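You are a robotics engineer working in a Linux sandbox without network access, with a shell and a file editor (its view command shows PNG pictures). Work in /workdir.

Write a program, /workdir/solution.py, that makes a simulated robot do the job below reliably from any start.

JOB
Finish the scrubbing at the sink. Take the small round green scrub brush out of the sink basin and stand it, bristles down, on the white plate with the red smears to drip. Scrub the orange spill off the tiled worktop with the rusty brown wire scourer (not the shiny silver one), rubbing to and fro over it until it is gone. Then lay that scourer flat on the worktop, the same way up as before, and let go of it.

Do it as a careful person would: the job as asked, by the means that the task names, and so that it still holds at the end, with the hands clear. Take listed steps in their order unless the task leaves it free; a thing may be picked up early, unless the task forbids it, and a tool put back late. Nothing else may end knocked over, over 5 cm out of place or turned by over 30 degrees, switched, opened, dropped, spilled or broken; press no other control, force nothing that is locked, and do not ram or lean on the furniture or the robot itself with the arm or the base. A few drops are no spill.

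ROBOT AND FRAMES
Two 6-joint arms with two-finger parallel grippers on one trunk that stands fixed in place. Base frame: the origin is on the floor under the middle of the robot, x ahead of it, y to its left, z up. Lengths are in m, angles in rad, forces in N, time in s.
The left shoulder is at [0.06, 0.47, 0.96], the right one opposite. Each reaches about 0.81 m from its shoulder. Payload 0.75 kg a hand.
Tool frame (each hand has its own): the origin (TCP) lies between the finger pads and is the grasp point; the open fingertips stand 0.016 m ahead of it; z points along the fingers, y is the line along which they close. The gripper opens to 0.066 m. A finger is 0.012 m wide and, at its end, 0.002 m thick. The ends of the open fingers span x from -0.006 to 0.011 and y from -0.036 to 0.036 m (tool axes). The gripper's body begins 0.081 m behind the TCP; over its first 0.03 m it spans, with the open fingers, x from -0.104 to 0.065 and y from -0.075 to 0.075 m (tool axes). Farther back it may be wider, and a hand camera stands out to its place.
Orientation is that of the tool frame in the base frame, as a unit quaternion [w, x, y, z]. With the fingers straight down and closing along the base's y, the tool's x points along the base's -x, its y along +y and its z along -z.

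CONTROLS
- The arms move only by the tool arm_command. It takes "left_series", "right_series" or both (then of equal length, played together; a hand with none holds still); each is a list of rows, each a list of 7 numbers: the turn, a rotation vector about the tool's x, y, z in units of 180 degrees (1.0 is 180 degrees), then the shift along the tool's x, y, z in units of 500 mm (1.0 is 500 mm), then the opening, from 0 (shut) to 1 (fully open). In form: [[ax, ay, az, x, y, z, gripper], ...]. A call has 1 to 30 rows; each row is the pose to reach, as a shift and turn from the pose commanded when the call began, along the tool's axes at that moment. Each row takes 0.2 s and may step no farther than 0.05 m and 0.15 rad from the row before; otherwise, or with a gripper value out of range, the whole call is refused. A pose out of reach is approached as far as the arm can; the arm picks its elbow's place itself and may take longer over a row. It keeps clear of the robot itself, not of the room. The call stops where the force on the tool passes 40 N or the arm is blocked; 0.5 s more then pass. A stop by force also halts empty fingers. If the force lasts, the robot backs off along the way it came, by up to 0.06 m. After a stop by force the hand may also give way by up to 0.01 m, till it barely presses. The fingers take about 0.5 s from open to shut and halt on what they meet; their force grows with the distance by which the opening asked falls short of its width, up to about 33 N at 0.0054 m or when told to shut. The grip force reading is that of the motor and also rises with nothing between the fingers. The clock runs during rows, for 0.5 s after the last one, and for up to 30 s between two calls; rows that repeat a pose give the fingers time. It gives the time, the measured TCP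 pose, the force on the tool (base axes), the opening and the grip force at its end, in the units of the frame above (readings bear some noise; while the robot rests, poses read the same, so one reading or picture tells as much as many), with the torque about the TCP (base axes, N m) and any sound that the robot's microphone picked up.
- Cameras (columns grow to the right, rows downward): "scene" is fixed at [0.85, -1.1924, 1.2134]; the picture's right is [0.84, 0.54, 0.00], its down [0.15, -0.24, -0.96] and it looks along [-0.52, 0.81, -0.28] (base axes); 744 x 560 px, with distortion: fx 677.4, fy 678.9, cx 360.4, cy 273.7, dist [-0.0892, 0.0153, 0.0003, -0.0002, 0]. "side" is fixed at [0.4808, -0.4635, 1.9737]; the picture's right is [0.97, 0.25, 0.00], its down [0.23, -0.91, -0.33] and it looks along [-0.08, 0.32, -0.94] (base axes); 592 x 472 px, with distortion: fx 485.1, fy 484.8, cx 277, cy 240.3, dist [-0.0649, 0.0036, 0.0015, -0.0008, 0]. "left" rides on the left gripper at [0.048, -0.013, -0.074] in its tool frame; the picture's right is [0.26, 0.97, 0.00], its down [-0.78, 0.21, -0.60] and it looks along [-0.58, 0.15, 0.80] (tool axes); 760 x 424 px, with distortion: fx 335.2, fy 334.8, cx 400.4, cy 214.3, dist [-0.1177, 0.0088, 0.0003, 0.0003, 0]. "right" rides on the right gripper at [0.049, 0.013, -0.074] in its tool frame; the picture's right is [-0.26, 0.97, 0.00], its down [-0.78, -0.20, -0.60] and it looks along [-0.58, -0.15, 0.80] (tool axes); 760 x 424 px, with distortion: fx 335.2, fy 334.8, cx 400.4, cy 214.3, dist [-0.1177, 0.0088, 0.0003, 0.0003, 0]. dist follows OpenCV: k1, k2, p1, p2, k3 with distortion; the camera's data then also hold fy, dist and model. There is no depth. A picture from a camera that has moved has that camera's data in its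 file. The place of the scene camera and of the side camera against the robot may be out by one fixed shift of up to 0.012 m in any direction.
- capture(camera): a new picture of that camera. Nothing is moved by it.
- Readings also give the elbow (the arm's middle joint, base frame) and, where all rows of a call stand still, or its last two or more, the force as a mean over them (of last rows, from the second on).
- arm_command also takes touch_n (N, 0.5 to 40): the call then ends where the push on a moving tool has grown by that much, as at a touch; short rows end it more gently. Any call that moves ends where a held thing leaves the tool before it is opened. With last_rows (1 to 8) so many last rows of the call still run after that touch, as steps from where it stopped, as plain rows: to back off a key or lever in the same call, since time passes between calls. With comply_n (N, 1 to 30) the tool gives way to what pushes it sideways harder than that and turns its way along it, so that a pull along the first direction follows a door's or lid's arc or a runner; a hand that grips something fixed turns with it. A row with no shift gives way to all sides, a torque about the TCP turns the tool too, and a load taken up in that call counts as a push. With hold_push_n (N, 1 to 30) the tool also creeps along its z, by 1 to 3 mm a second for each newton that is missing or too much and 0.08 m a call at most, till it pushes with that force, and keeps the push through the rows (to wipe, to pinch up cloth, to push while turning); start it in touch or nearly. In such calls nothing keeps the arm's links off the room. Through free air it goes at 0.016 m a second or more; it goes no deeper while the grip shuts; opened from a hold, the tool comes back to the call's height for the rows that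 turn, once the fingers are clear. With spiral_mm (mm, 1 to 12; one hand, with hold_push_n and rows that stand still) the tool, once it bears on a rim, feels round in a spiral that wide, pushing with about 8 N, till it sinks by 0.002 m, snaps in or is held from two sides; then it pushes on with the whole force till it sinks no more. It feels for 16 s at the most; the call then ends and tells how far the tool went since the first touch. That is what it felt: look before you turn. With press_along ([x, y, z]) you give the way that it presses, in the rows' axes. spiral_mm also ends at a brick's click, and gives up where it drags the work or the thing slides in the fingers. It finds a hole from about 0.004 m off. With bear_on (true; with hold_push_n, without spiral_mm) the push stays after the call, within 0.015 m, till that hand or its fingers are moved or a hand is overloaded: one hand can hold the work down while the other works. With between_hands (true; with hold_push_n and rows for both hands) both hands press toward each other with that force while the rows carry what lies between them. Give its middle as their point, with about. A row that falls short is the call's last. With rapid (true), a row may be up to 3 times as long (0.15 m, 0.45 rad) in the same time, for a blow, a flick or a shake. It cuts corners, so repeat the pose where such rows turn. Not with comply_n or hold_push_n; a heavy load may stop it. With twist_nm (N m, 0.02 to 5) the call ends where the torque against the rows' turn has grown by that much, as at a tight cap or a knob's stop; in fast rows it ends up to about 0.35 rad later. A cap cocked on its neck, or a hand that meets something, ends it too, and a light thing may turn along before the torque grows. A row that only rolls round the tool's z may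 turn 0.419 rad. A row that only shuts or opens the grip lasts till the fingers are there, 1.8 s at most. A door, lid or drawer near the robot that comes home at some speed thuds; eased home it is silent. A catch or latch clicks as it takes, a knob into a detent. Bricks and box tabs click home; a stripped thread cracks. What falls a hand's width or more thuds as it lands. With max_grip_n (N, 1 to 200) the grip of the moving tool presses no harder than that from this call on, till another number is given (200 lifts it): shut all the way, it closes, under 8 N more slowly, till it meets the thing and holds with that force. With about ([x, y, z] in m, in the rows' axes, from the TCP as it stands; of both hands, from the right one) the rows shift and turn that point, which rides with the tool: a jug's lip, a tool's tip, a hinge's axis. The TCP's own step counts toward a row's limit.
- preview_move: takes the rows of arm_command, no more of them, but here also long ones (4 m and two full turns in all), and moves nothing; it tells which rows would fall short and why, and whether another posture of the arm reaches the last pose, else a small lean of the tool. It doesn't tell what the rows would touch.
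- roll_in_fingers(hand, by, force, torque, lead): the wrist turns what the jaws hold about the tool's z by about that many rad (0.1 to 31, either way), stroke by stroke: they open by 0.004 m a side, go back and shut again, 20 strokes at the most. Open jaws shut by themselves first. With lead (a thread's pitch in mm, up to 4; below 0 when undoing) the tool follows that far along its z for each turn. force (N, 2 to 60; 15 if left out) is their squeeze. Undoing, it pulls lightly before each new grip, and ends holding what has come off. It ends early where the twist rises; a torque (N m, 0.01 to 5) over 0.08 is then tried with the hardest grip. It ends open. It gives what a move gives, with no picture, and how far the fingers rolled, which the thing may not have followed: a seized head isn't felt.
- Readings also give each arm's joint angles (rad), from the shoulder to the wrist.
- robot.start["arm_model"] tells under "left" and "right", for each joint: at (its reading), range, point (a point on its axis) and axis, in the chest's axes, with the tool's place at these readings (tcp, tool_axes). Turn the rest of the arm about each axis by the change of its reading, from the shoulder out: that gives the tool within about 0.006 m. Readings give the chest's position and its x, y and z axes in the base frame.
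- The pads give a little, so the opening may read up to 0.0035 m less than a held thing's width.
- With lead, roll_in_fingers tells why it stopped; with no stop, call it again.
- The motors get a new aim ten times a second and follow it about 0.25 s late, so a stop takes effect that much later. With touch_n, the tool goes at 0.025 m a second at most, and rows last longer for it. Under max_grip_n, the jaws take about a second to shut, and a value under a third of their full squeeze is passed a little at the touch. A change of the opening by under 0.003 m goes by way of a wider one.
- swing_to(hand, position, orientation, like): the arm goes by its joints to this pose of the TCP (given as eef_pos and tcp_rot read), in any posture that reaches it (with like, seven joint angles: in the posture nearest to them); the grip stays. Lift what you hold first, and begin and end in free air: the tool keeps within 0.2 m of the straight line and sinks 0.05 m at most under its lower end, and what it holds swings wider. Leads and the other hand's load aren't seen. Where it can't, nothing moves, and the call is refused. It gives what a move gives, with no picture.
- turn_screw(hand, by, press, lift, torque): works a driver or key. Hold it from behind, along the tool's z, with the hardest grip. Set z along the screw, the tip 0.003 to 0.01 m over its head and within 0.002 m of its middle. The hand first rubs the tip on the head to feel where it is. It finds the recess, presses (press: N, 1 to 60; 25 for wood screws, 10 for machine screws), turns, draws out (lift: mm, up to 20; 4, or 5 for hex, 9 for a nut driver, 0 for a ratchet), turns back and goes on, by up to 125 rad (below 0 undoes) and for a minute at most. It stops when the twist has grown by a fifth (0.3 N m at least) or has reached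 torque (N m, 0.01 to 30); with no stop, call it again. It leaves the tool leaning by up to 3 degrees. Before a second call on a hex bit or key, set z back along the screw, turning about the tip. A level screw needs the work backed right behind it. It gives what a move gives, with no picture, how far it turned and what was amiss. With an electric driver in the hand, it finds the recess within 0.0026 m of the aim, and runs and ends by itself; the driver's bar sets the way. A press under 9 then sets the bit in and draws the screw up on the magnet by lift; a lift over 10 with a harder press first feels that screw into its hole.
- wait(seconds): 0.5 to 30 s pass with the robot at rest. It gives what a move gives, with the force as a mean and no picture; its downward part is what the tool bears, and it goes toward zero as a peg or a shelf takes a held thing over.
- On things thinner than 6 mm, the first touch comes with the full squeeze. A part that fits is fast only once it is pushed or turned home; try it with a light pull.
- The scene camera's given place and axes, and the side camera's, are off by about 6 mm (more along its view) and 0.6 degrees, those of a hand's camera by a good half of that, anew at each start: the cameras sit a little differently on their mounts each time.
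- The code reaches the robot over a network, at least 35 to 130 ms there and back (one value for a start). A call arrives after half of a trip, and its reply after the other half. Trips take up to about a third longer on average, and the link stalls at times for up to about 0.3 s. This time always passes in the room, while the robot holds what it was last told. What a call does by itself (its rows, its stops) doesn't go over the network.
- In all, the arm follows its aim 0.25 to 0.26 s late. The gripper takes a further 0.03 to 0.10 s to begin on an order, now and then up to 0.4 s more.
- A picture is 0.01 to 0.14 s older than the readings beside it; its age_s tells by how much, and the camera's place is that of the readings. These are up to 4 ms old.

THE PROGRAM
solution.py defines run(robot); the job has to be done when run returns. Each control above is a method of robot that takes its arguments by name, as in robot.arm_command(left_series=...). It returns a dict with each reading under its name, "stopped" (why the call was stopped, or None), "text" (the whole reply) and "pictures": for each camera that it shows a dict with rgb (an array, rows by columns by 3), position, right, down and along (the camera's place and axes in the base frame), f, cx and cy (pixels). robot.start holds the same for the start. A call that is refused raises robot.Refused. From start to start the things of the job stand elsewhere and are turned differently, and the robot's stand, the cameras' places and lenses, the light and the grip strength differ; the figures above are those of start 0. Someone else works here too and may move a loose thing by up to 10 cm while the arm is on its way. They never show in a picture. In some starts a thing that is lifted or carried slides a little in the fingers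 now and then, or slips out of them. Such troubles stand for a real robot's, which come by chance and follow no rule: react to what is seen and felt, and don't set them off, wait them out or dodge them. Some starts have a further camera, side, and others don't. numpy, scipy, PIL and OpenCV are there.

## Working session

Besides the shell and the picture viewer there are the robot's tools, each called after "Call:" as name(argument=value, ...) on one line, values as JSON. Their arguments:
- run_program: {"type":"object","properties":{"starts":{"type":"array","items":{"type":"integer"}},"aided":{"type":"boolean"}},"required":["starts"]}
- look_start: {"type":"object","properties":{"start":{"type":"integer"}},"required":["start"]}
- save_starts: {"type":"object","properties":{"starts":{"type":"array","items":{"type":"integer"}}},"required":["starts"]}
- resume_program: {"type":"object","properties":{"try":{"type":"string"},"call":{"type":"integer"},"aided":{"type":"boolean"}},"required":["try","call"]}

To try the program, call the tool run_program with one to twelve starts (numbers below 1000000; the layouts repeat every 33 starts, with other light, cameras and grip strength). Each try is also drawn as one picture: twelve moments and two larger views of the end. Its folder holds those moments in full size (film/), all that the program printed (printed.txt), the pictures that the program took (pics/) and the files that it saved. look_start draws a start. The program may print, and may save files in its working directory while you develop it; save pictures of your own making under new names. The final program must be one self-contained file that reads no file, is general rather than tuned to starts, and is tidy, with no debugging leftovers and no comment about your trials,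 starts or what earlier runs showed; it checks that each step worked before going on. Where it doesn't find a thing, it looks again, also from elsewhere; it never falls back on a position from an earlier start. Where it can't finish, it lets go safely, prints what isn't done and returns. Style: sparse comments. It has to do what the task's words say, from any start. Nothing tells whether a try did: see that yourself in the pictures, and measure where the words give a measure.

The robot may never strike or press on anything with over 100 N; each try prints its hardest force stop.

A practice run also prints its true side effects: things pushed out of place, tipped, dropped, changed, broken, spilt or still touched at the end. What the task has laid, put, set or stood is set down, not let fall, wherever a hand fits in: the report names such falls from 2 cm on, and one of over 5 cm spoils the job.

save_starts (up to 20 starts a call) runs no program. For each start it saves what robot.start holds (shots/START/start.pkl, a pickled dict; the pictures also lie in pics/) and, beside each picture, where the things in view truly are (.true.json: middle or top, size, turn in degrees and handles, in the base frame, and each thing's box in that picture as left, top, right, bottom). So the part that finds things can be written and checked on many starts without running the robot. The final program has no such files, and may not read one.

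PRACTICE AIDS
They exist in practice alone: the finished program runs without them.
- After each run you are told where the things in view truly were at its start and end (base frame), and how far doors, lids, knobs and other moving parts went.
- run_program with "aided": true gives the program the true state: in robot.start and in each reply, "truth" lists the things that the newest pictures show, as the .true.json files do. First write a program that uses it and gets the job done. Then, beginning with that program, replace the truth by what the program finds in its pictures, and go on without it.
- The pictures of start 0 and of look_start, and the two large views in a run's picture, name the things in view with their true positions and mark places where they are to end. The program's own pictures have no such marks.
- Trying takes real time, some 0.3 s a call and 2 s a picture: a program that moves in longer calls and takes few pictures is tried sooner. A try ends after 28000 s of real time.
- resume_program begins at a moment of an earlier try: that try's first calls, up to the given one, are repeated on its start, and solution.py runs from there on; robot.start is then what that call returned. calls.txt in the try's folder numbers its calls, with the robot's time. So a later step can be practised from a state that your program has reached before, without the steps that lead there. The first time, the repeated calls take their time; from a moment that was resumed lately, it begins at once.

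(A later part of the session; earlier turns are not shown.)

```bash
cd /workdir; ls; wc -l src/*.py; cat src/00_head.py src/10_view.py src/15_blobs.py src/20_arm.py
```

```text
__pycache__
dev
old
pics
runs
shots
solution.py
src
start0
  102 src/00_head.py
   77 src/10_view.py
   48 src/15_blobs.py
  283 src/20_arm.py
   40 src/30_brush.py
   71 src/31_white.py
   68 src/32_scourer.py
   36 src/33_spill.py
  118 src/40_plan.py
   98 src/50_kitchen.py
  129 src/60_brushjob.py
  209 src/70_scrubjob.py
    7 src/90_run.py
 1286 total
"""Stand the scrub brush on the plate, scrub the spill away and lay the scourer down."""
import itertools

import cv2
import numpy as np
from scipy.optimize import least_squares
from scipy.spatial.transform import Rotation

UP = np.array([0.0, 0.0, 1.0])
FINGERS_DOWN = np.diag([-1.0, 1.0, -1.0])

# The robot.
UPPER_ARM, FOREARM, HAND = 0.306, 0.3, 0.2
WRIST_REACH = 0.59
SHOULDER_DRAG = 0.026
FULL_OPENING = 0.066
OPEN, SHUT = 1.0, 0.0
FINGERTIP = 0.016
PAD = np.array([0.003, 0.0, 0.0])
TIP = np.array([0.004, 0.0, FINGERTIP])
EYE = np.array([0.0485, -0.013, -0.074])
TIP_CORNERS = np.array([[0.009, -0.0338, FINGERTIP], [0.009, 0.0338, FINGERTIP]])
HAND_SPHERES = np.array(
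    [[x, y, -0.096, 0.016] for x in (-0.02, 0.02) for y in (-0.06, 0.0, 0.06)]
    + [[0.0, -0.045, -0.06, 0.022], [0.0, 0.045, -0.06, 0.022], [0.05, 0.0, -0.08, 0.018],
       [-0.082, 0.0, -0.112, 0.03], [0.0, 0.0, -0.14, 0.03], [0.0, 0.0, -0.2, 0.028]])

CARRY_Z = 0.985
ROAM_Z = 1.02
STOP_TILT, ASIDE_TILT = 0.95, 0.45
STOP_GAP = 0.055
GRIP_LEVEL = 0.0055

# The furniture's sizes; those of the sink count from its near left corner.
WORKTOP_Z = 0.903
RIM_Z = 0.915
BASIN_Z = 0.696
BASIN_MIDDLE = np.array([0.24, -0.33])
BASIN_HALF = np.array([0.193, 0.28])
SPOUT = np.array([0.268, -0.335, 1.155])
LEDGE = np.array([0.034, -0.038])
FRONT_EDGE = -0.14
FRONT_STEP = np.array([-0.05, 0.095])

# The things' sizes; outlines are (height, radius).
BRUSH_HALF = np.array([0.0325, 0.029])
BRUSH_GRIP_HEIGHT = 0.028
BRUSH_CAP = [(0.031, 0.985), (0.034, 0.98), (0.038, 0.95), (0.042, 0.895), (0.049, 0.765), (0.0525, 0.62), (0.054, 0.2)]
PLATE_RADIUS = 0.0993
PLATE_HEIGHT = 0.02
WELL_Z = WORKTOP_Z + 0.005
SCOURER_RADIUS = 0.037
SCOURER_Z = WORKTOP_Z + 0.0175


class Failed(Exception):
    """A step could not be done."""


def turn(vector):
    return Rotation.from_rotvec(vector).as_matrix()


def turn_of(matrix):
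    return Rotation.from_matrix(matrix).as_rotvec()


def attitude(yaw, tilt=0.0, lean=0.0):
    """Tool axes: fingers down, tilted forward about the closing line, which itself slopes by lean."""
    angles = np.stack(np.broadcast_arrays(yaw, lean, np.negative(tilt)), -1)
    return Rotation.from_euler('ZXY', angles.reshape(-1, 3)).as_matrix().reshape(angles.shape + (3,)) @ FINGERS_DOWN


def at_height(point, z):
    return np.array([point[0], point[1], z])


def unit(vector):
    return vector / np.maximum(np.linalg.norm(vector, axis=-1, keepdims=True), 1e-9)


def heading(angle):
    return np.stack([np.cos(angle), np.sin(angle)], -1)


def level(angle):
    return np.stack([np.cos(angle), np.sin(angle), np.zeros_like(angle)], -1)


def apart(a, b):
    return np.linalg.norm(np.asarray(a)[..., :2] - np.asarray(b)[..., :2], axis=-1)


def box_distance(points, middle, half, radius):
    """Signed distance from a rounded rectangle, negative inside."""
    beyond = np.abs(points[..., :2] - middle) - half + radius
    return np.linalg.norm(np.maximum(beyond, 0), axis=-1) + np.minimum(beyond.max(-1), 0) - radius


def lathe(outline, count=48):
    ring = heading(np.linspace(0, 2 * np.pi, count, endpoint=False))
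    return np.concatenate([np.c_[ring * radius, np.full(count, z)] for z, radius in outline])
class View:
    """A picture with its camera."""

    def __init__(self, picture):
        self.rgb = np.ascontiguousarray(picture['rgb'])
        self.position = np.array(picture['position'], float)
        self.axes = np.array([picture['right'], picture['down'], picture['along']], float)
        self.focal = np.array([picture['f'], picture.get('fy', picture['f'])], float)
        self.centre = np.array([picture['cx'], picture['cy']], float)
        self.dist = np.array(picture.get('dist', np.zeros(5)), float)
        self.hidden = np.ones(self.rgb.shape[:2], bool)
        self.hidden[1:-1, 1:-1] = False
        # The camera may truly be turned about the pivot by some slack (rad).
        self.pivot, self.slack = self.position, 0.015

    def local(self, points):
        return (np.asarray(points, float) - self.position) @ self.axes.T

    def project(self, points):
        local = self.local(points)
        x, y = np.moveaxis(local[..., :2] / np.maximum(local[..., 2:], 1e-6), -1, 0)
        k1, k2, p1, p2, k3 = self.dist
        r2 = x * x + y * y
        gain = 1 + r2 * (k1 + r2 * (k2 + r2 * k3))
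        bent = np.stack([x * gain + 2 * p1 * x * y + p2 * (r2 + 2 * x * x),
                         y * gain + 2 * p2 * x * y + p1 * (r2 + 2 * y * y)], -1)
        return np.where(r2[..., None] < 3.6, bent * self.focal + self.centre, -1e4)

    def straighten(self, pixels):
        matrix = np.array([[self.focal[0], 0, self.centre[0]], [0, self.focal[1], self.centre[1]], [0, 0, 1]])
        pixels = np.asarray(pixels, float).reshape(-1, 1, 2)
        return cv2.undistortPointsIter(pixels, matrix, self.dist, None, None, (3, 30, 1e-6))[:, 0]

    def rays(self, pixels):
        flat = self.straighten(pixels)
        return unit(np.c_[flat, np.ones(len(flat))] @ self.axes)

    def on_plane(self, pixels, z):
        rays = self.rays(pixels)
        return self.position + rays * ((z - self.position[2]) / np.minimum(rays[:, 2:], -1e-3))

    def sample(self, image, points):
        """The image's values at a grid of points."""
        pixels = self.project(points).astype(np.float32)
        return cv2.remap(image.astype(np.float32), pixels[..., 0], pixels[..., 1], cv2.INTER_LINEAR)

    def sees(self, points):
        return self.sample(~self.hidden, np.reshape(points, (1, -1, 3)))[0] > 0.99

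    def correct(self, rotation):
        self.axes = self.axes @ turn(rotation).T
        self.position = self.pivot + turn(rotation) @ (self.position - self.pivot)

    def square_up(self):
        """Correct the camera's turn by the room's edges, which run along the base's axes; None if too few."""
        grey = cv2.GaussianBlur(cv2.cvtColor(self.rgb, cv2.COLOR_RGB2GRAY), (0, 0), 0.8)
        lines = cv2.createLineSegmentDetector(scale=0.7, quant=1.2).detect(grey)[0]
        ends = np.zeros((0, 2, 2)) if lines is None else lines.reshape(-1, 2, 2)
        lengths = np.linalg.norm(ends[:, 0] - ends[:, 1], axis=1)
        columns, rows = np.clip(ends.mean(1), 0, np.subtract(grey.shape[::-1], 1)).astype(int).T
        usable = (lengths > 18) & ~morph(self.hidden, cv2.MORPH_DILATE, 10)[rows, columns]
        if usable.sum() < 12:
            return None
        normals, lengths = unit(np.cross(self.rays(ends[usable, 0]), self.rays(ends[usable, 1]))), lengths[usable]

        def misfit(rotation):
            return np.abs(normals @ np.swapaxes(turn(rotation), -1, -2)).min(-1) / (0.006 + 0.5 / lengths)

        trials = np.array(list(itertools.product(np.linspace(-3, 3, 13) * self.slack, repeat=3)))
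        support = np.exp(-0.5 * misfit(trials) ** 2) @ lengths / 40 - 0.5 * ((trials / self.slack) ** 2).sum(1)
        if support.max() < 8:
            return None
        rotation = least_squares(lambda x: np.r_[1.5 * np.tanh(misfit(x) / 1.5), x / self.slack],
                                 trials[np.argmax(support)]).x
        self.correct(rotation)
        return rotation

def disc(radius):
    size = 2 * max(int(round(radius)), 1) + 1
    return cv2.getStructuringElement(cv2.MORPH_ELLIPSE, (size, size))


def morph(mask, operation, radius):
    return cv2.morphologyEx(mask.astype(np.uint8), operation, disc(radius)) > 0


def blur(image, sigma):
    return cv2.GaussianBlur(image.astype(np.float32), (0, 0), sigma)


def blobs(mask, least_area, most=12):
    """The mask's connected parts, largest first."""
    _, labels, stats, _ = cv2.connectedComponentsWithStats(mask.astype(np.uint8))
    order = 1 + np.argsort(-stats[1:, cv2.CC_STAT_AREA])[:most]
    return [labels == label for label in order if stats[label, cv2.CC_STAT_AREA] >= least_area]


def outline_of(blob):
    return max(cv2.findContours(blob.astype(np.uint8), cv2.RETR_EXTERNAL, cv2.CHAIN_APPROX_NONE)[0], key=len)[:, 0]


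class Silhouette:
    """A convex blob, as its extent in each direction in which its edge is in plain sight."""

    def __init__(self, view, blob, margin=5):
        self.view = view
        pixels = cv2.convexHull(outline_of(blob))[:, 0]
        free = ~morph(view.hidden, cv2.MORPH_DILATE, margin)[pixels[:, 1], pixels[:, 0]]
        normals = heading(np.linspace(0, 2 * np.pi, 48, endpoint=False))
        extents = view.straighten(pixels) @ normals.T
        seen = free[extents.argmax(0)]
        self.share = seen.mean()
        self.normals, self.extents = normals[seen], extents.max(0)[seen] + 0.5 / view.focal[0]
        self.ray = unit(np.r_[2 * (extents.max(0)[:, None] * normals).mean(0), 1] @ view.axes)
        self.half_angle = np.arccos(np.clip(view.rays(pixels) @ view.rays(pixels).T, -1, 1)).max() / 2
        self.noise = 0.8 + 0.015 * self.half_angle * view.focal[0]

    def guess(self, radius):
        return self.view.position + self.ray * radius / np.sin(self.half_angle)

    def misfit(self, points):
        """In pixels, against the hull of a model's points."""
        local = self.view.local(points)
        flat = local[:, :2] / np.maximum(local[:, 2:], 1e-3)
        return ((flat @ self.normals.T).max(0) - self.extents) * self.view.focal[0]
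def find_tip_corners(view, position, axes):
    """Pixels of the open fingertips' corners, or None where they don't stand out."""
    bright = cv2.GaussianBlur(view.rgb.max(-1).astype(np.float32), (0, 0), 0.7)
    corners, half, zoom = [], 36, 3
    for corner in TIP_CORNERS:
        u, v = view.project(position + axes @ (corner - [0.005, 0, 0])).astype(int) - half
        patch = cv2.resize(bright[v:v + 2 * half, u:u + 2 * half], None, fx=zoom, fy=zoom,
                           interpolation=cv2.INTER_CUBIC)
        dark, light = np.percentile(patch, [3, 70])
        fingers = blobs(patch < dark + 0.4 * (light - dark), 100)
        if light < 1.6 * dark + 15 or not fingers:
            return None
        pixels = (cv2.convexHull(outline_of(fingers[0]))[:, 0] + 0.5) / zoom - 0.5 + [u, v]
        rays = view.rays(pixels) @ axes
        eye = (view.position - position) @ axes
        points = eye + rays * (FINGERTIP - eye[2]) / rays[:, 2:]
        pixel = pixels[np.argmax(points[:, 0] - 0.6 * np.sign(corner[1]) * points[:, 1])]
        if np.abs(pixel - [u + half, v + half]).max() > half - 2:
            return None
        corners.append(pixel)
    return np.array(corners)


def camera_shift(view, position, axes):
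    """How far a hand's camera sits from its given place (tool axes), told by the fingertips."""
    corners = find_tip_corners(view, position, axes)
    if corners is None:
        return None
    fit = least_squares(lambda shift: np.r_[
        (view.project(position + (TIP_CORNERS - shift) @ axes.T) - corners).ravel(), shift / 0.004],
        np.zeros(3), x_scale=0.001)
    return fit.x if fit.cost < 12 else None


def finger_mask(view, position, axes, width):
    """The part of a hand camera's picture that the fingers cover."""
    mask = np.zeros(view.hidden.shape, np.uint8)
    tip = np.array([[0.009, 0.0008, 0.016], [0.009, 0.003, 0.016], [-0.001, 0.003, 0.016], [-0.001, 0.0008, 0.016]])
    root = np.array([[0.019, 0.003, -0.05], [0.027, 0.036, -0.05], [-0.02, 0.036, -0.05], [-0.02, 0.003, -0.05]])
    finger = np.concatenate([tip + (root - tip) * along for along in np.linspace(0, 1.4, 29)])
    for sign in (-1, 1):
        points = (finger + [0, width / 2, 0]) * [1, sign, 1]
        pixels = view.project(position + points @ axes.T)
        cv2.fillConvexPoly(mask, cv2.convexHull(pixels[pixels[:, 0] > -1e3].astype(np.int32)), 1)
    return mask > 0


class Arm:
    """One arm, moved by poses in the base frame."""

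    def __init__(self, robot, side):
        self.robot, self.side = robot, side
        self.reading = robot.start
        self.outward = 1 if side == 'left' else -1
        self.shoulder = np.array(robot.start['arm_model'][side]['point'][1]) + robot.start['chest position']
        self.aim, self.commanded_axes, self.lift = self.position, self.read_axes, 0.0
        self.opening = OPEN
        self.camera_shifts, self.skews = [], []
        self.calibrate(View(robot.start['pictures'][side]))

    @property
    def position(self):
        return np.array(self.reading[self.side + '_eef_pos'])

    @property
    def read_axes(self):
        return Rotation.from_quat(np.roll(self.reading[self.side + '_tcp_rot'], -1)).as_matrix()

    @property
    def axes(self):
        return turn(self.skew(self.position)) @ self.read_axes

    @property
    def aim_axes(self):
        return turn(self.skew(self.aim)) @ self.commanded_axes

    @property
    def width(self):
        return self.reading[self.side + '_grip_width']

    def bearing(self, point):
        return np.arctan2(point[1] - self.shoulder[1], point[0] - self.shoulder[0])

    def skew(self, position):
        """The hand's true turn against its readings, which stays the same in the arm's own plane."""
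        roll, pitch, yaw = np.median(self.skews, axis=0) if self.skews else np.zeros(3)
        across = unit(np.cross(UP, position - self.shoulder))
        return roll * np.cross(across, UP) + pitch * across + yaw * UP

    def posture(self, position, axes):
        """Elbow, wrist and whether the pose is well within reach; also for arrays of poses."""
        fingers = unit(axes[..., 2] - np.cross(self.skew(position), axes[..., 2]))
        wrist = position - HAND * fingers
        span = wrist - self.shoulder
        length = np.linalg.norm(span, axis=-1, keepdims=True)
        across = unit(np.cross(UP, span))
        along = (length ** 2 + UPPER_ARM ** 2 - FOREARM ** 2) / (2 * length)
        rise = np.sqrt(np.maximum(UPPER_ARM ** 2 - along ** 2, 0))
        elbow = self.shoulder + (along * span + rise * np.cross(span, across)) / length
        forearm = unit(wrist - elbow)
        bend = np.arccos(np.clip((forearm * fingers).sum(-1), -1, 1))
        hinge = unit(np.cross(forearm, fingers))
        reached = ((length[..., 0] < WRIST_REACH) & (apart(wrist, self.shoulder) > 0.14)
                   & (bend > 0.2) & (bend < 2.1)
                   & ((hinge * across).sum(-1) > -0.1) & ((hinge * axes[..., 1]).sum(-1) > -0.8))
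        return elbow, wrist, reached

    def reaches(self, position, axes):
        return self.posture(position, axes)[2]

    def upright(self, position, yaw):
        """Tool axes with the fingers as nearly straight down as the reach allows."""
        hinge = np.cross(np.r_[heading(self.bearing(position)), 0], UP)
        axes = turn(hinge * np.arange(0, 0.6, 0.015)[:, None]) @ attitude(yaw)
        reached = self.reaches(position, axes)
        return axes[np.argmax(reached) if reached.any() else -1]

    def clearance(self, position, axes, distance):
        """Least gap between the hand or forearm and the room, whose distance function is given."""
        elbow, wrist, _ = self.posture(position, axes)
        hand = position[..., None, :] + np.einsum('...ij,kj->...ki', axes, HAND_SPHERES[:, :3])
        along = np.linspace(0.05, 1, 14)
        forearm = wrist[..., None, :] + (elbow - wrist)[..., None, :] * along[:, None]
        return np.minimum((distance(hand) - HAND_SPHERES[:, 3]).min(-1),
                          (distance(forearm) - np.where(along < 0.4, 0.025, 0.017)).min(-1))

    def look(self):
        return self.calibrate(View(self.robot.capture(camera=self.side)['pictures'][self.side]))

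    def calibrate(self, view):
        position, axes = self.position, self.read_axes
        wide_open = self.width > FULL_OPENING - 0.0008
        shift = camera_shift(view, position, axes) if wide_open and len(self.camera_shifts) < 7 else None
        if shift is not None:
            self.camera_shifts.append(shift)
        if self.camera_shifts:
            view.position += axes @ np.median(self.camera_shifts, axis=0)
        view.hidden |= finger_mask(view, position, axes, self.width)
        view.pivot, view.slack = position, 0.018 if len(self.skews) > 2 else 0.04
        skew = self.skew(position)
        view.correct(skew)
        rotation = view.square_up() if wide_open and position[2] > CARRY_Z else None
        if rotation is not None:
            self.skews.append((skew + rotation) @ turn(UP * self.bearing(position)))
        view.slack = 0.018
        return view

    def cover(self, view):
        """The part of another camera's picture that this arm and what it holds may hide."""
        position, axes = self.position, self.axes
        elbow, wrist, _ = self.posture(position, axes)
        centres = np.r_[position + HAND_SPHERES[:, :3] @ axes.T, np.linspace(wrist, elbow, 12),
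                        [position - 0.035 * axes[:, 2], position]]
        radii = np.r_[HAND_SPHERES[:, 3] + 0.012, np.full(12, 0.03), 0.045, 0.048]
        mask = np.zeros(view.hidden.shape, np.uint8)
        for pixel, depth, radius in zip(view.project(centres), view.local(centres)[:, 2], radii):
            if depth > 0.05:
                cv2.circle(mask, pixel.astype(int).tolist(), int(view.focal[0] * radius / depth), 1, -1)
        return mask > 0

    def lifted(self, position, axes, lift):
        swing = turn(lift * unit(np.cross(position - self.shoulder, UP)))
        return self.shoulder + swing @ (position - self.shoulder), swing @ axes

    def lifts(self, poses):
        """By what angle to lead the shoulder, which drags while it rises."""
        elbows = np.array([self.posture(*pose)[0] - self.shoulder for pose in [(self.aim, self.aim_axes), *poses]])
        slopes = np.arctan2(elbows[:, 2], (elbows * level(self.bearing(np.array([self.aim] + [p for p, _ in poses]).T))).sum(1))
        return list(itertools.accumulate(np.diff(slopes), lambda lift, rise: np.clip(lift + 2 * rise, 0, SHOULDER_DRAG),
                                         initial=self.lift))[1:]

    def play(self, poses, then=None, **options):
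        """One row for each pose, then maybe a new opening. Returns why it ended early, or None."""
        for first in range(0, len(poses), 30):
            lifts = self.lifts(poses[first:first + 30])
            part = [(position, turn(-self.skew(position)) @ axes) for position, axes in poses[first:first + 30]]
            origin, frame = self.lifted(self.aim, self.commanded_axes, self.lift)
            orders = [self.lifted(*pose, lift) for pose, lift in zip(part, lifts)]
            rows = [np.r_[turn_of(frame.T @ axes) / np.pi, (position - origin) @ frame / 0.5, self.opening].tolist()
                    for position, axes in orders]
            if then is not None and first + 30 >= len(poses):
                self.opening = rows[-1][-1] = then
            self.reading = self.robot.arm_command(**{self.side + '_series': rows}, **options)
            why = self.reading['stopped'] or ('out of reach' if 'out of reach' in self.reading['text'] else None)
            if why is None:
                (self.aim, self.commanded_axes), self.lift = part[-1], lifts[-1]
                continue
            if "row's line" in why:
                way = unit(orders[-1][0] - origin)
                self.aim, self.commanded_axes = origin + way * (way @ (self.position - origin)), orders[-1][1]
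            else:
                self.aim, self.commanded_axes = self.position, self.read_axes
            self.lift = 0.0
            return why
        return None

    def poses(self, waypoints, step):
        """Straight lines from the aim through (position, axes) waypoints, kept within the arm's length."""
        poses, start, start_axes = [], self.aim, self.aim_axes
        for position, axes in waypoints:
            rotation = turn_of(axes @ start_axes.T)
            count = int(np.ceil(max(np.linalg.norm(position - start) / step, np.linalg.norm(rotation) / 0.11) - 1e-6))
            for share in np.linspace(0, 1, count + 1)[1:]:
                between, between_axes = start + (position - start) * share, turn(rotation * share) @ start_axes
                span = self.posture(between, between_axes)[1] - self.shoulder
                poses.append((between - unit(span) * max(np.linalg.norm(span) - 0.6, 0), between_axes))
            start, start_axes = position, axes
        return poses or [(start, start_axes)]

    def through(self, waypoints, step=0.03, rest=0, **options):
        poses = self.poses(waypoints, step)
        return self.play(poses + poses[-1:] * rest, **options)

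    def move(self, position, axes=None, **options):
        return self.through([(position, self.aim_axes if axes is None else axes)], **options)

    def shift(self, offset, **options):
        return self.move(self.aim + offset, **options)

    def jaws(self, opening):
        return self.move(self.aim, then=opening)

    def settle(self, position, axes, tolerance=0.0015, **options):
        """Bring the measured pose, which the soft joints leave off the aim, to the one asked."""
        for _ in range(3):
            error = position - self.position
            if np.linalg.norm(error) < tolerance:
                break
            why = self.move(self.aim + error, axes @ self.axes.T @ self.aim_axes, step=0.015, **options)
            if why:
                return why
        return None

    def travel(self, position, axes, room, height):
        """Up to the height, across and down; drawn toward the shoulder where the room is in the way."""
        def raised(point, drawn):
            return at_height(point[:2] - drawn * heading(self.bearing(point)), max(point[2], height))

        def cost(route):
            places, attitudes = map(np.array, zip(*self.poses(route, 0.02)))
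            gap = np.minimum(self.clearance(places, attitudes, room), room(places) - 0.02)
            return (0.2 + (np.maximum(0.035 - gap, 0) / 0.01) ** 2 + 0.5 * ~self.reaches(places, attitudes)).sum()

        for step in (0.03, 0.012):
            why = self.through(min(([(raised(self.aim, first), self.aim_axes), (raised(position, last), axes), (position, axes)]
                                    for first, last in itertools.product((0, 0.04, 0.08, 0.12), repeat=2)), key=cost), step)
            if why is None or np.linalg.norm(self.position - position) < 0.02:
                return
            if 'left the tool' in why:
                break
        raise Failed(f'the {self.side} arm stopped on its way: {why}')

    def viewpoint(self, point, distance, room, lowest, slant):
        """A pose from which the camera sees the point between the fingers, slant off their line."""
        swivel, tilt, scale = (values.ravel() for values in np.meshgrid(
            np.arange(-1.5, 1.51, 0.15), np.arange(-0.6, 0.81, 0.1), np.arange(0.7, 2.01, 0.1)))
        axes = attitude(self.bearing(point) + swivel, tilt)
        eye = EYE * [1, self.outward, 1]
        sight = axes @ np.r_[-np.sin(slant) * unit(eye[:2]), np.cos(slant)]
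        position = point - sight * distance * scale[:, None] - axes @ eye
        gap = self.clearance(position, axes, room)
        over_rim = point - sight * max(RIM_Z - point[2], 0) / -np.minimum(sight[:, 2:], -0.1)
        if point[2] < WORKTOP_Z - 0.05:
            gap = np.minimum(gap, room(over_rim) + 0.01)
        cost = (swivel ** 2 + ((tilt + 0.1) / 0.6) ** 2 + (np.log(scale) / 0.3) ** 2
                + (np.maximum(0.05 - gap, 0) / 0.01) ** 2)
        cost[~self.reaches(position, axes) | (position[:, 2] < lowest)] = np.inf
        best = np.argmin(cost)
        if cost[best] > 20:
            raise Failed(f'the {self.side} hand has no view of the place')
        return position[best], axes[best]

    def touch_down(self, expected):
        """Lower the hand till it bears on something; True if that is near the expected height of the TCP."""
        last, push = np.inf, 5
        for _ in range(7):
            if self.move(at_height(self.aim, expected - 0.035), step=0.003, touch_n=push) is None:
                return False
            stuck, last = self.position[2] > last - 0.001, self.position[2]
            if stuck and (last < expected + 0.012 or push > 5):
                return last < expected + 0.012
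            push = 10 if stuck else 5
        return False
```

```bash
cd /workdir; cat src/70_scrubjob.py; cat dev/e8.py dev/setup.py dev/dbg.py
```

```text
class ScrubJob:
    """The scourer is wider than the open jaws, so they slide on and off it sideways while the other hand stops it."""

    def __init__(self, kitchen):
        self.kitchen = kitchen
        self.arm, self.helper = kitchen.worker, kitchen.helper
        self.lag = 0.005
        self.meeting = None
        # The height at which each TCP reads when its fingertips touch the worktop.
        self.levels = {self.arm: WORKTOP_Z + FINGERTIP, self.helper: WORKTOP_Z + FINGERTIP}

    def seek(self, expected):
        kitchen = self.kitchen
        around = kitchen.sink.corner + np.array([[0.04, 0.33], [-0.02, 0.15], [0.1, 0.5], [0.25, 0.35]])
        for place in [*expected, *around]:
            view = kitchen.look_at(kitchen.nearer(place), at_height(place, SCOURER_Z), 0.3)
            scourer = find_scourer(view, place, 0.22)
            if scourer is not None:
                return scourer
        raise Failed('the rusty scourer was not found')

    def watch(self, arm, guess, reach):
        view = arm.look()
        view.position -= UP * (self.levels[arm] - FINGERTIP - WORKTOP_Z)
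        scourer = find_scourer(view, guess, reach)
        if scourer is None:
            raise Failed('the scourer is no longer where it was')
        return scourer

    def land(self, arm, spot, axes):
        arm.settle(at_height(spot, WORKTOP_Z + 0.06), axes, 0.005)
        arm.shift(at_height(spot, self.levels[arm] + 0.01) - arm.position, step=0.015)
        if self.kitchen.sink.margin(spot) > 0.02:
            if not arm.touch_down(WORKTOP_Z + FINGERTIP):
                raise Failed('the fingers did not get down to the worktop')
            self.levels[arm] = arm.position[2]

    def skim(self, arm, places, yaws, height, step=0.03):
        """Along the worktop, with the fingertips that far above it."""
        spots = [at_height(place, self.levels[arm] - self.lag + height) for place in places]
        return arm.through([(spot, arm.upright(spot, yaw)) for spot, yaw in zip(spots, np.broadcast_to(yaws, len(spots)))], step)

    def back_off(self, arm, way):
        arm.through([(arm.aim + way + rise * UP, arm.aim_axes) for rise in (0.003, 0.07)], 0.015)

    def push_plate(self, offset):
        kitchen = self.kitchen
        arm, yaw, back = plan_push([self.arm], kitchen.plate, kitchen.plate + offset, PLATE_RADIUS, [])
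        spot = at_height(kitchen.plate, WORKTOP_Z + 0.07) + (PLATE_RADIUS + 0.025) * back
        arm.travel(spot, arm.upright(spot, yaw), kitchen.room, ROAM_Z)
        self.land(arm, spot, arm.upright(spot, yaw))
        touch = kitchen.plate + PLATE_RADIUS * back[:2]
        self.skim(arm, [touch, touch + offset], yaw, 0.004, 0.008)
        self.back_off(arm, 0.025 * back)

    def herd(self, arm, scourer, place, yaw, back):
        """Set the open fingers down behind the scourer and push it to the place."""
        kitchen = self.kitchen
        kitchen.make_way(arm)
        above = at_height(scourer + 0.025 * back, WORKTOP_Z + 0.08)
        arm.travel(above, arm.upright(above, yaw), kitchen.room, CARRY_Z)
        seen = self.watch(arm, scourer, 0.04)
        if apart(seen, scourer) > 0.03:
            raise Failed('the scourer has been moved')
        spot = seen + 0.045 * back
        self.land(arm, spot, arm.upright(spot, yaw))
        goal = place if apart(scourer, place) > 0.025 else seen - 0.005 * back
        course = skirt(np.linspace(seen, goal, 6)[:, :2], kitchen.plate, 0.055)
        self.skim(arm, course + 0.025 * back[:2], yaw, GRIP_LEVEL, 0.015)
        return self.watch(arm, arm.position - 0.02 * back, 0.04)

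    def fetch(self, scourer):
        """Bring it, before the worker's open fingers, to where both hands reach it. Returns the worker's yaw."""
        kitchen, arm = self.kitchen, self.arm
        for _ in range(4):
            place, yaw = plan_meeting(arm, self.helper, kitchen.sink, kitchen.plate, scourer)
            in_line = unit(scourer - place) @ level(yaw) > 0.75
            within_reach = arm.reaches(scourer + 0.04 * level(yaw) + 0.04 * UP, attitude(yaw))
            if apart(scourer, place) < 0.025 or (in_line and within_reach):
                self.herd(arm, scourer, place, yaw, level(yaw))
                return yaw
            pusher, yaw, back = plan_push((arm, self.helper), scourer, place, 0.035, [kitchen.plate])
            scourer = self.herd(pusher, scourer, place, yaw, back)
            self.back_off(pusher, 0.03 * back)
        raise Failed('the scourer would not be pushed within reach')

    def ahead(self, yaw):
        """How far the scourer's middle lies before the worker's pads."""
        pads = self.arm.position + self.arm.axes @ PAD
        offset = (pads - self.watch(self.arm, pads, 0.06)) @ turn(UP * yaw)
        if abs(offset[1]) > 0.015:
            raise Failed('the scourer has got away sideways')
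        return offset[0]

    def lower_tips(self, place, height):
        """Bring the helper's fingertips down on the place from above."""
        helper, axes = self.helper, self.helper.aim_axes
        position = at_height(place, WORKTOP_Z + height) - axes @ TIP
        helper.move(position + 0.025 * UP, then=0.33)
        helper.settle(position + 0.02 * UP, axes, 0.005)
        for _ in range(3):
            if helper.position[2] > position[2] + 0.002:
                helper.shift((position - helper.position) * UP, step=0.01)

    def set_stop(self, yaw):
        """Hold the helper's fingertips just beyond the scourer, aimed by its own camera."""
        helper, axes, back = self.helper, attitude(yaw, STOP_TILT), level(yaw)
        guess = at_height(self.arm.position + self.arm.axes @ PAD - self.ahead(yaw) * back, SCOURER_Z)
        helper.travel(guess - (STOP_GAP + 0.03) * back + 0.035 * UP - axes @ TIP, axes, self.kitchen.room, ROAM_Z)
        scourer = sight_scourer(helper.look(), guess)
        if scourer is None:
            raise Failed('the helping hand does not see the scourer')
        self.lower_tips(scourer - STOP_GAP * back, 0.016)

    def hover(self):
        """Bring the worker's fingertips to the height at which they grip."""
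        for _ in range(6):
            rise = self.levels[self.arm] + GRIP_LEVEL - self.arm.position[2]
            if abs(rise) < 0.0017:
                return
            self.arm.shift(0.8 * rise * UP)

    def slide(self, yaw):
        """Drive the open fingers along the stopped scourer up to its middle."""
        arm, start = self.arm, self.arm.aim
        while (left := self.ahead(yaw)) > 0:
            if apart(arm.aim, start) > 0.09:
                raise Failed('the scourer was not stopped')
            if left > 0.017:
                self.hover()
            arm.shift(-np.clip(0.8 * left + 0.003, 0.005, 0.02) * level(yaw), step=0.005)

    def grip(self, scourer):
        arm, helper = self.arm, self.helper
        yaw = self.fetch(scourer)
        self.hover()
        self.set_stop(yaw)
        self.slide(yaw)
        helper.look()
        self.meeting = arm.position, helper.position + helper.axes @ TIP, yaw
        helper.shift(0.04 * UP - 0.05 * level(yaw), step=0.015, then=OPEN)
        if not -0.012 < self.ahead(yaw) < 0.007:
            raise Failed('the scourer did not stay between the fingers')
        arm.jaws(SHUT)
        arm.look()
        helper.look()
        self.check_hold()

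    def check_hold(self):
        if self.arm.width < 0.012:
            raise Failed('the scourer is not in the fingers')

    def take_to(self, place, yaw):
        arm = self.arm
        first_yaw = np.arctan2(-arm.aim_axes[1, 0], -arm.aim_axes[0, 0])
        course = np.linspace(np.r_[arm.aim[:2], first_yaw], np.r_[place[:2], yaw], int(apart(arm.aim, place) / 0.027) + 2)[1:]
        self.skim(arm, skirt(course[:, :2], self.kitchen.plate, 0.025), course[:, 2], 0.003)
        self.check_hold()

    def rub(self, cells, gap):
        kitchen, arm = self.kitchen, self.arm
        for lane in plan_lanes(arm, cells, kitchen.sink, kitchen.plate, gap):
            yaw = arm.bearing(lane[0])
            if apart(arm.aim, arm.shoulder) > apart(lane[0], arm.shoulder) - 0.005:
                self.take_to(lane[0] - 0.012 * heading(yaw), yaw)
            self.take_to(lane[0], yaw)
            strokes = np.concatenate([lane[1:], lane[::-1]] * 2)
            self.skim(arm, strokes, arm.bearing(strokes.T), 0.0)
            arm.look()
            self.check_hold()
            self.lag += np.clip(arm.position[2] - self.levels[arm] - 0.003, -0.001, 0.004)

    def residue(self):
        """What the helper still sees of the spill, with the scourer out of its way."""
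        kitchen = self.kitchen
        aside = kitchen.spill.middle + [-0.01, 0.07 * self.arm.outward]
        self.take_to(aside, self.arm.bearing(aside))
        return kitchen.spill.residue(kitchen.overlook()[0])

    def lay(self):
        """Where it was gripped, the helper holds it down while the opened fingers draw off it."""
        arm, helper = self.arm, self.helper
        place, stop, yaw = self.meeting
        self.take_to(place, yaw)
        arm.jaws(OPEN)
        aside, axes = attitude(yaw, -ASIDE_TILT), attitude(yaw, STOP_TILT)
        arm.move(arm.aim, aside)
        arm.look()
        top = at_height(stop + arm.position - place + 0.028 * level(yaw), WORKTOP_Z + 0.07)
        helper.travel(top - 0.05 * level(yaw) - axes @ TIP, axes, self.kitchen.room, ROAM_Z)
        helper.look()
        helper.jaws(0.33)
        self.lower_tips(top, 0.029)
        arm.look()
        arm.shift(-0.08 * aside[:, 2], step=0.012)
        arm.look()
        arm.shift(-0.05 * aside[:, 2])
        helper.shift(0.05 * UP - 0.02 * level(yaw), step=0.012)
        arm.look()
        helper.shift(0.03 * UP - 0.06 * level(yaw), then=OPEN)
        return place

    def do(self):
        kitchen = self.kitchen
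        self.grip(self.seek([]))
        kitchen.park(self.helper)
        self.rub(kitchen.spill.cells)
        self.residue()
        self.seek([self.lay()])
def _run(robot):
    k,T=_setup(robot); k.map_spill(k.spill.middle); job=ScrubJob(k)
    k.find_plate(); first=k.spill
    sc=job.seek([T['worn rusty scourer']])
    view,plate=k.overlook()
    if apart(plate,first.plate)>0.03:
        k.find_plate(); job.push_plate(first.plate-plate); k.find_plate()
        sc=job.seek([sc]); view,plate=k.overlook()
    k.spill=Spill(view,plate)
    job.grip(sc)
    k.helper.travel(*k.lookout,k.room,ROAM_Z)
    job.rub(k.spill.cells+k.plate-plate,0.02)
    job.residue()
    job.seek([job.lay()])
def _setup(robot,P=None):
    T={t['name']:np.array(t['centre']) for t in robot.start.get('truth') or [] if 'centre' in t}
    k=Kitchen(robot); P=T['side plate'][:2] if P is None else np.array(P); k.plate=P; k.sink=Sink(P+[-0.16,-0.145])
    k.worker=k.nearer(P-[0,0.02]); k.helper=k.other(k.worker)
    class S: middle=P+[-0.165,-0.005]; plate=P
    g=grid(S.middle,0.08,0.005,0).reshape(-1,3); S.cells=g[apart(g,S.middle)<0.068][:,:2]; k.spill=S
    return k,T
import time as _time, traceback as _tb
_LOG = []
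def _log(*a):
    _LOG.append(' '.join(str(x) for x in a))
    with open('log.txt', 'a') as f: f.write(_LOG[-1] + '\n')
def _fmt(x):
    if isinstance(x, np.ndarray):
        if x.shape == (3, 3):
            y, l, t = np.degrees(Rotation.from_matrix(x @ FINGERS_DOWN).as_euler('ZXY')); return f'<y{y:.0f} t{-t:.0f} l{l:.0f}>'
        return str(np.round(x, 4).tolist()) if x.size < 8 else f'arr{x.shape}'
    if isinstance(x, (float, np.floating)): return f'{x:.4g}'
    if isinstance(x, (tuple, list)): return '(' + ', '.join(_fmt(i) for i in x[:5]) + ')'
    if isinstance(x, Arm): return x.side
    if type(x).__name__ in ('Brush', 'Scourer'): return type(x).__name__ + '{' + ' '.join(k + '=' + _fmt(v) for k, v in vars(x).items() if k not in ('foot',)) + '}'
    if x is None or isinstance(x, (int, str, bool, np.bool_)): return str(x)
    return type(x).__name__
def _trace(owner, name, enter=False):
    f = owner[name] if isinstance(owner, dict) else getattr(owner, name)
    def g(*a, **k):
        if enter: _log('>>', name, *[_fmt(x) for x in a[1:]])
        try: r = f(*a, **k)
        except Failed as e:
            _log('!!', name, e); raise
        if r is not None or not enter: _log('   ==', name, _fmt(r))
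        return r
    if isinstance(owner, dict): owner[name] = g
    else: setattr(owner, name, g)
class _Proxy:
    def __init__(s, r): s.r = r; s.start = r.start; s.Refused = r.Refused; s.n = 0
    def __getattr__(s, name):
        def call(**k):
            s.n += 1
            r = getattr(s.r, name)(**k)
            if name == 'capture':
                _log(f'#{s.n} pic', k['camera'], *[(t['name'][:10], t['centre'], t.get('yaw')) for t in r.get('truth') or [] if 'palm' in t['name'] or 'rusty' in t['name']])
            return r
        return call
_play = Arm.play
def _lplay(a, poses, **o):
    why = _play(a, poses, **o); r = a.reading; h = a.side
    _log(f'#{a.robot.n} {h[0]} n{len(poses)} t{r["time"]}', r[h + '_eef_pos'], _fmt(a.axes), 'lag', ((a.position - poses[-1][0]) * 1000).round(1).tolist(), 'F', r[h + '_force'], 'w', r[h + '_grip_width'], r[h + '_finger_force'], o or '', (why or '')[:70])
    return why
Arm.play = _lplay
for _n in ('find_brush', 'plan_brush_grip', 'find_scourer', 'plan_meeting', 'plan_push', 'sight_scourer'):
    if _n in globals(): _trace(globals(), _n)
_trace(WhiteEdge, 'locate')
_si = Spill.__init__
def _sp(s, *a):
    _si(s, *a); _log('   == spill', _fmt(s.middle), 'contrast %.2f' % s.contrast, len(s.cells), s.whole)
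Spill.__init__ = _sp
for _c in [c for c in list(globals().values()) if isinstance(c, type) and c.__name__ in ('Job', 'Kitchen', 'BrushJob', 'ScrubJob')]:
    for _n, _f in list(vars(_c).items()):
        if callable(_f) and not _n.startswith('_') and _n not in ('room', 'other', 'fixed_views', 'nearer', 'distance', 'hints', 'check_hold', 'make_way', 'watch', 'skim', 'take_to', 'back_off', 'hover'): _trace(_c, _n, True)
_run = run
def run(robot):
    t0 = _time.time()
    try: _run(_Proxy(robot))
    except Exception:
        _log(_tb.format_exc()); print(_tb.format_exc()[-500:] if "Failed" not in _tb.format_exc()[-150:] else "")
    print('real %.0f s;' % (_time.time() - t0), 'failures:', sorted({l.split(' ', 2)[2] for l in _LOG if l.startswith('!!')}))
```

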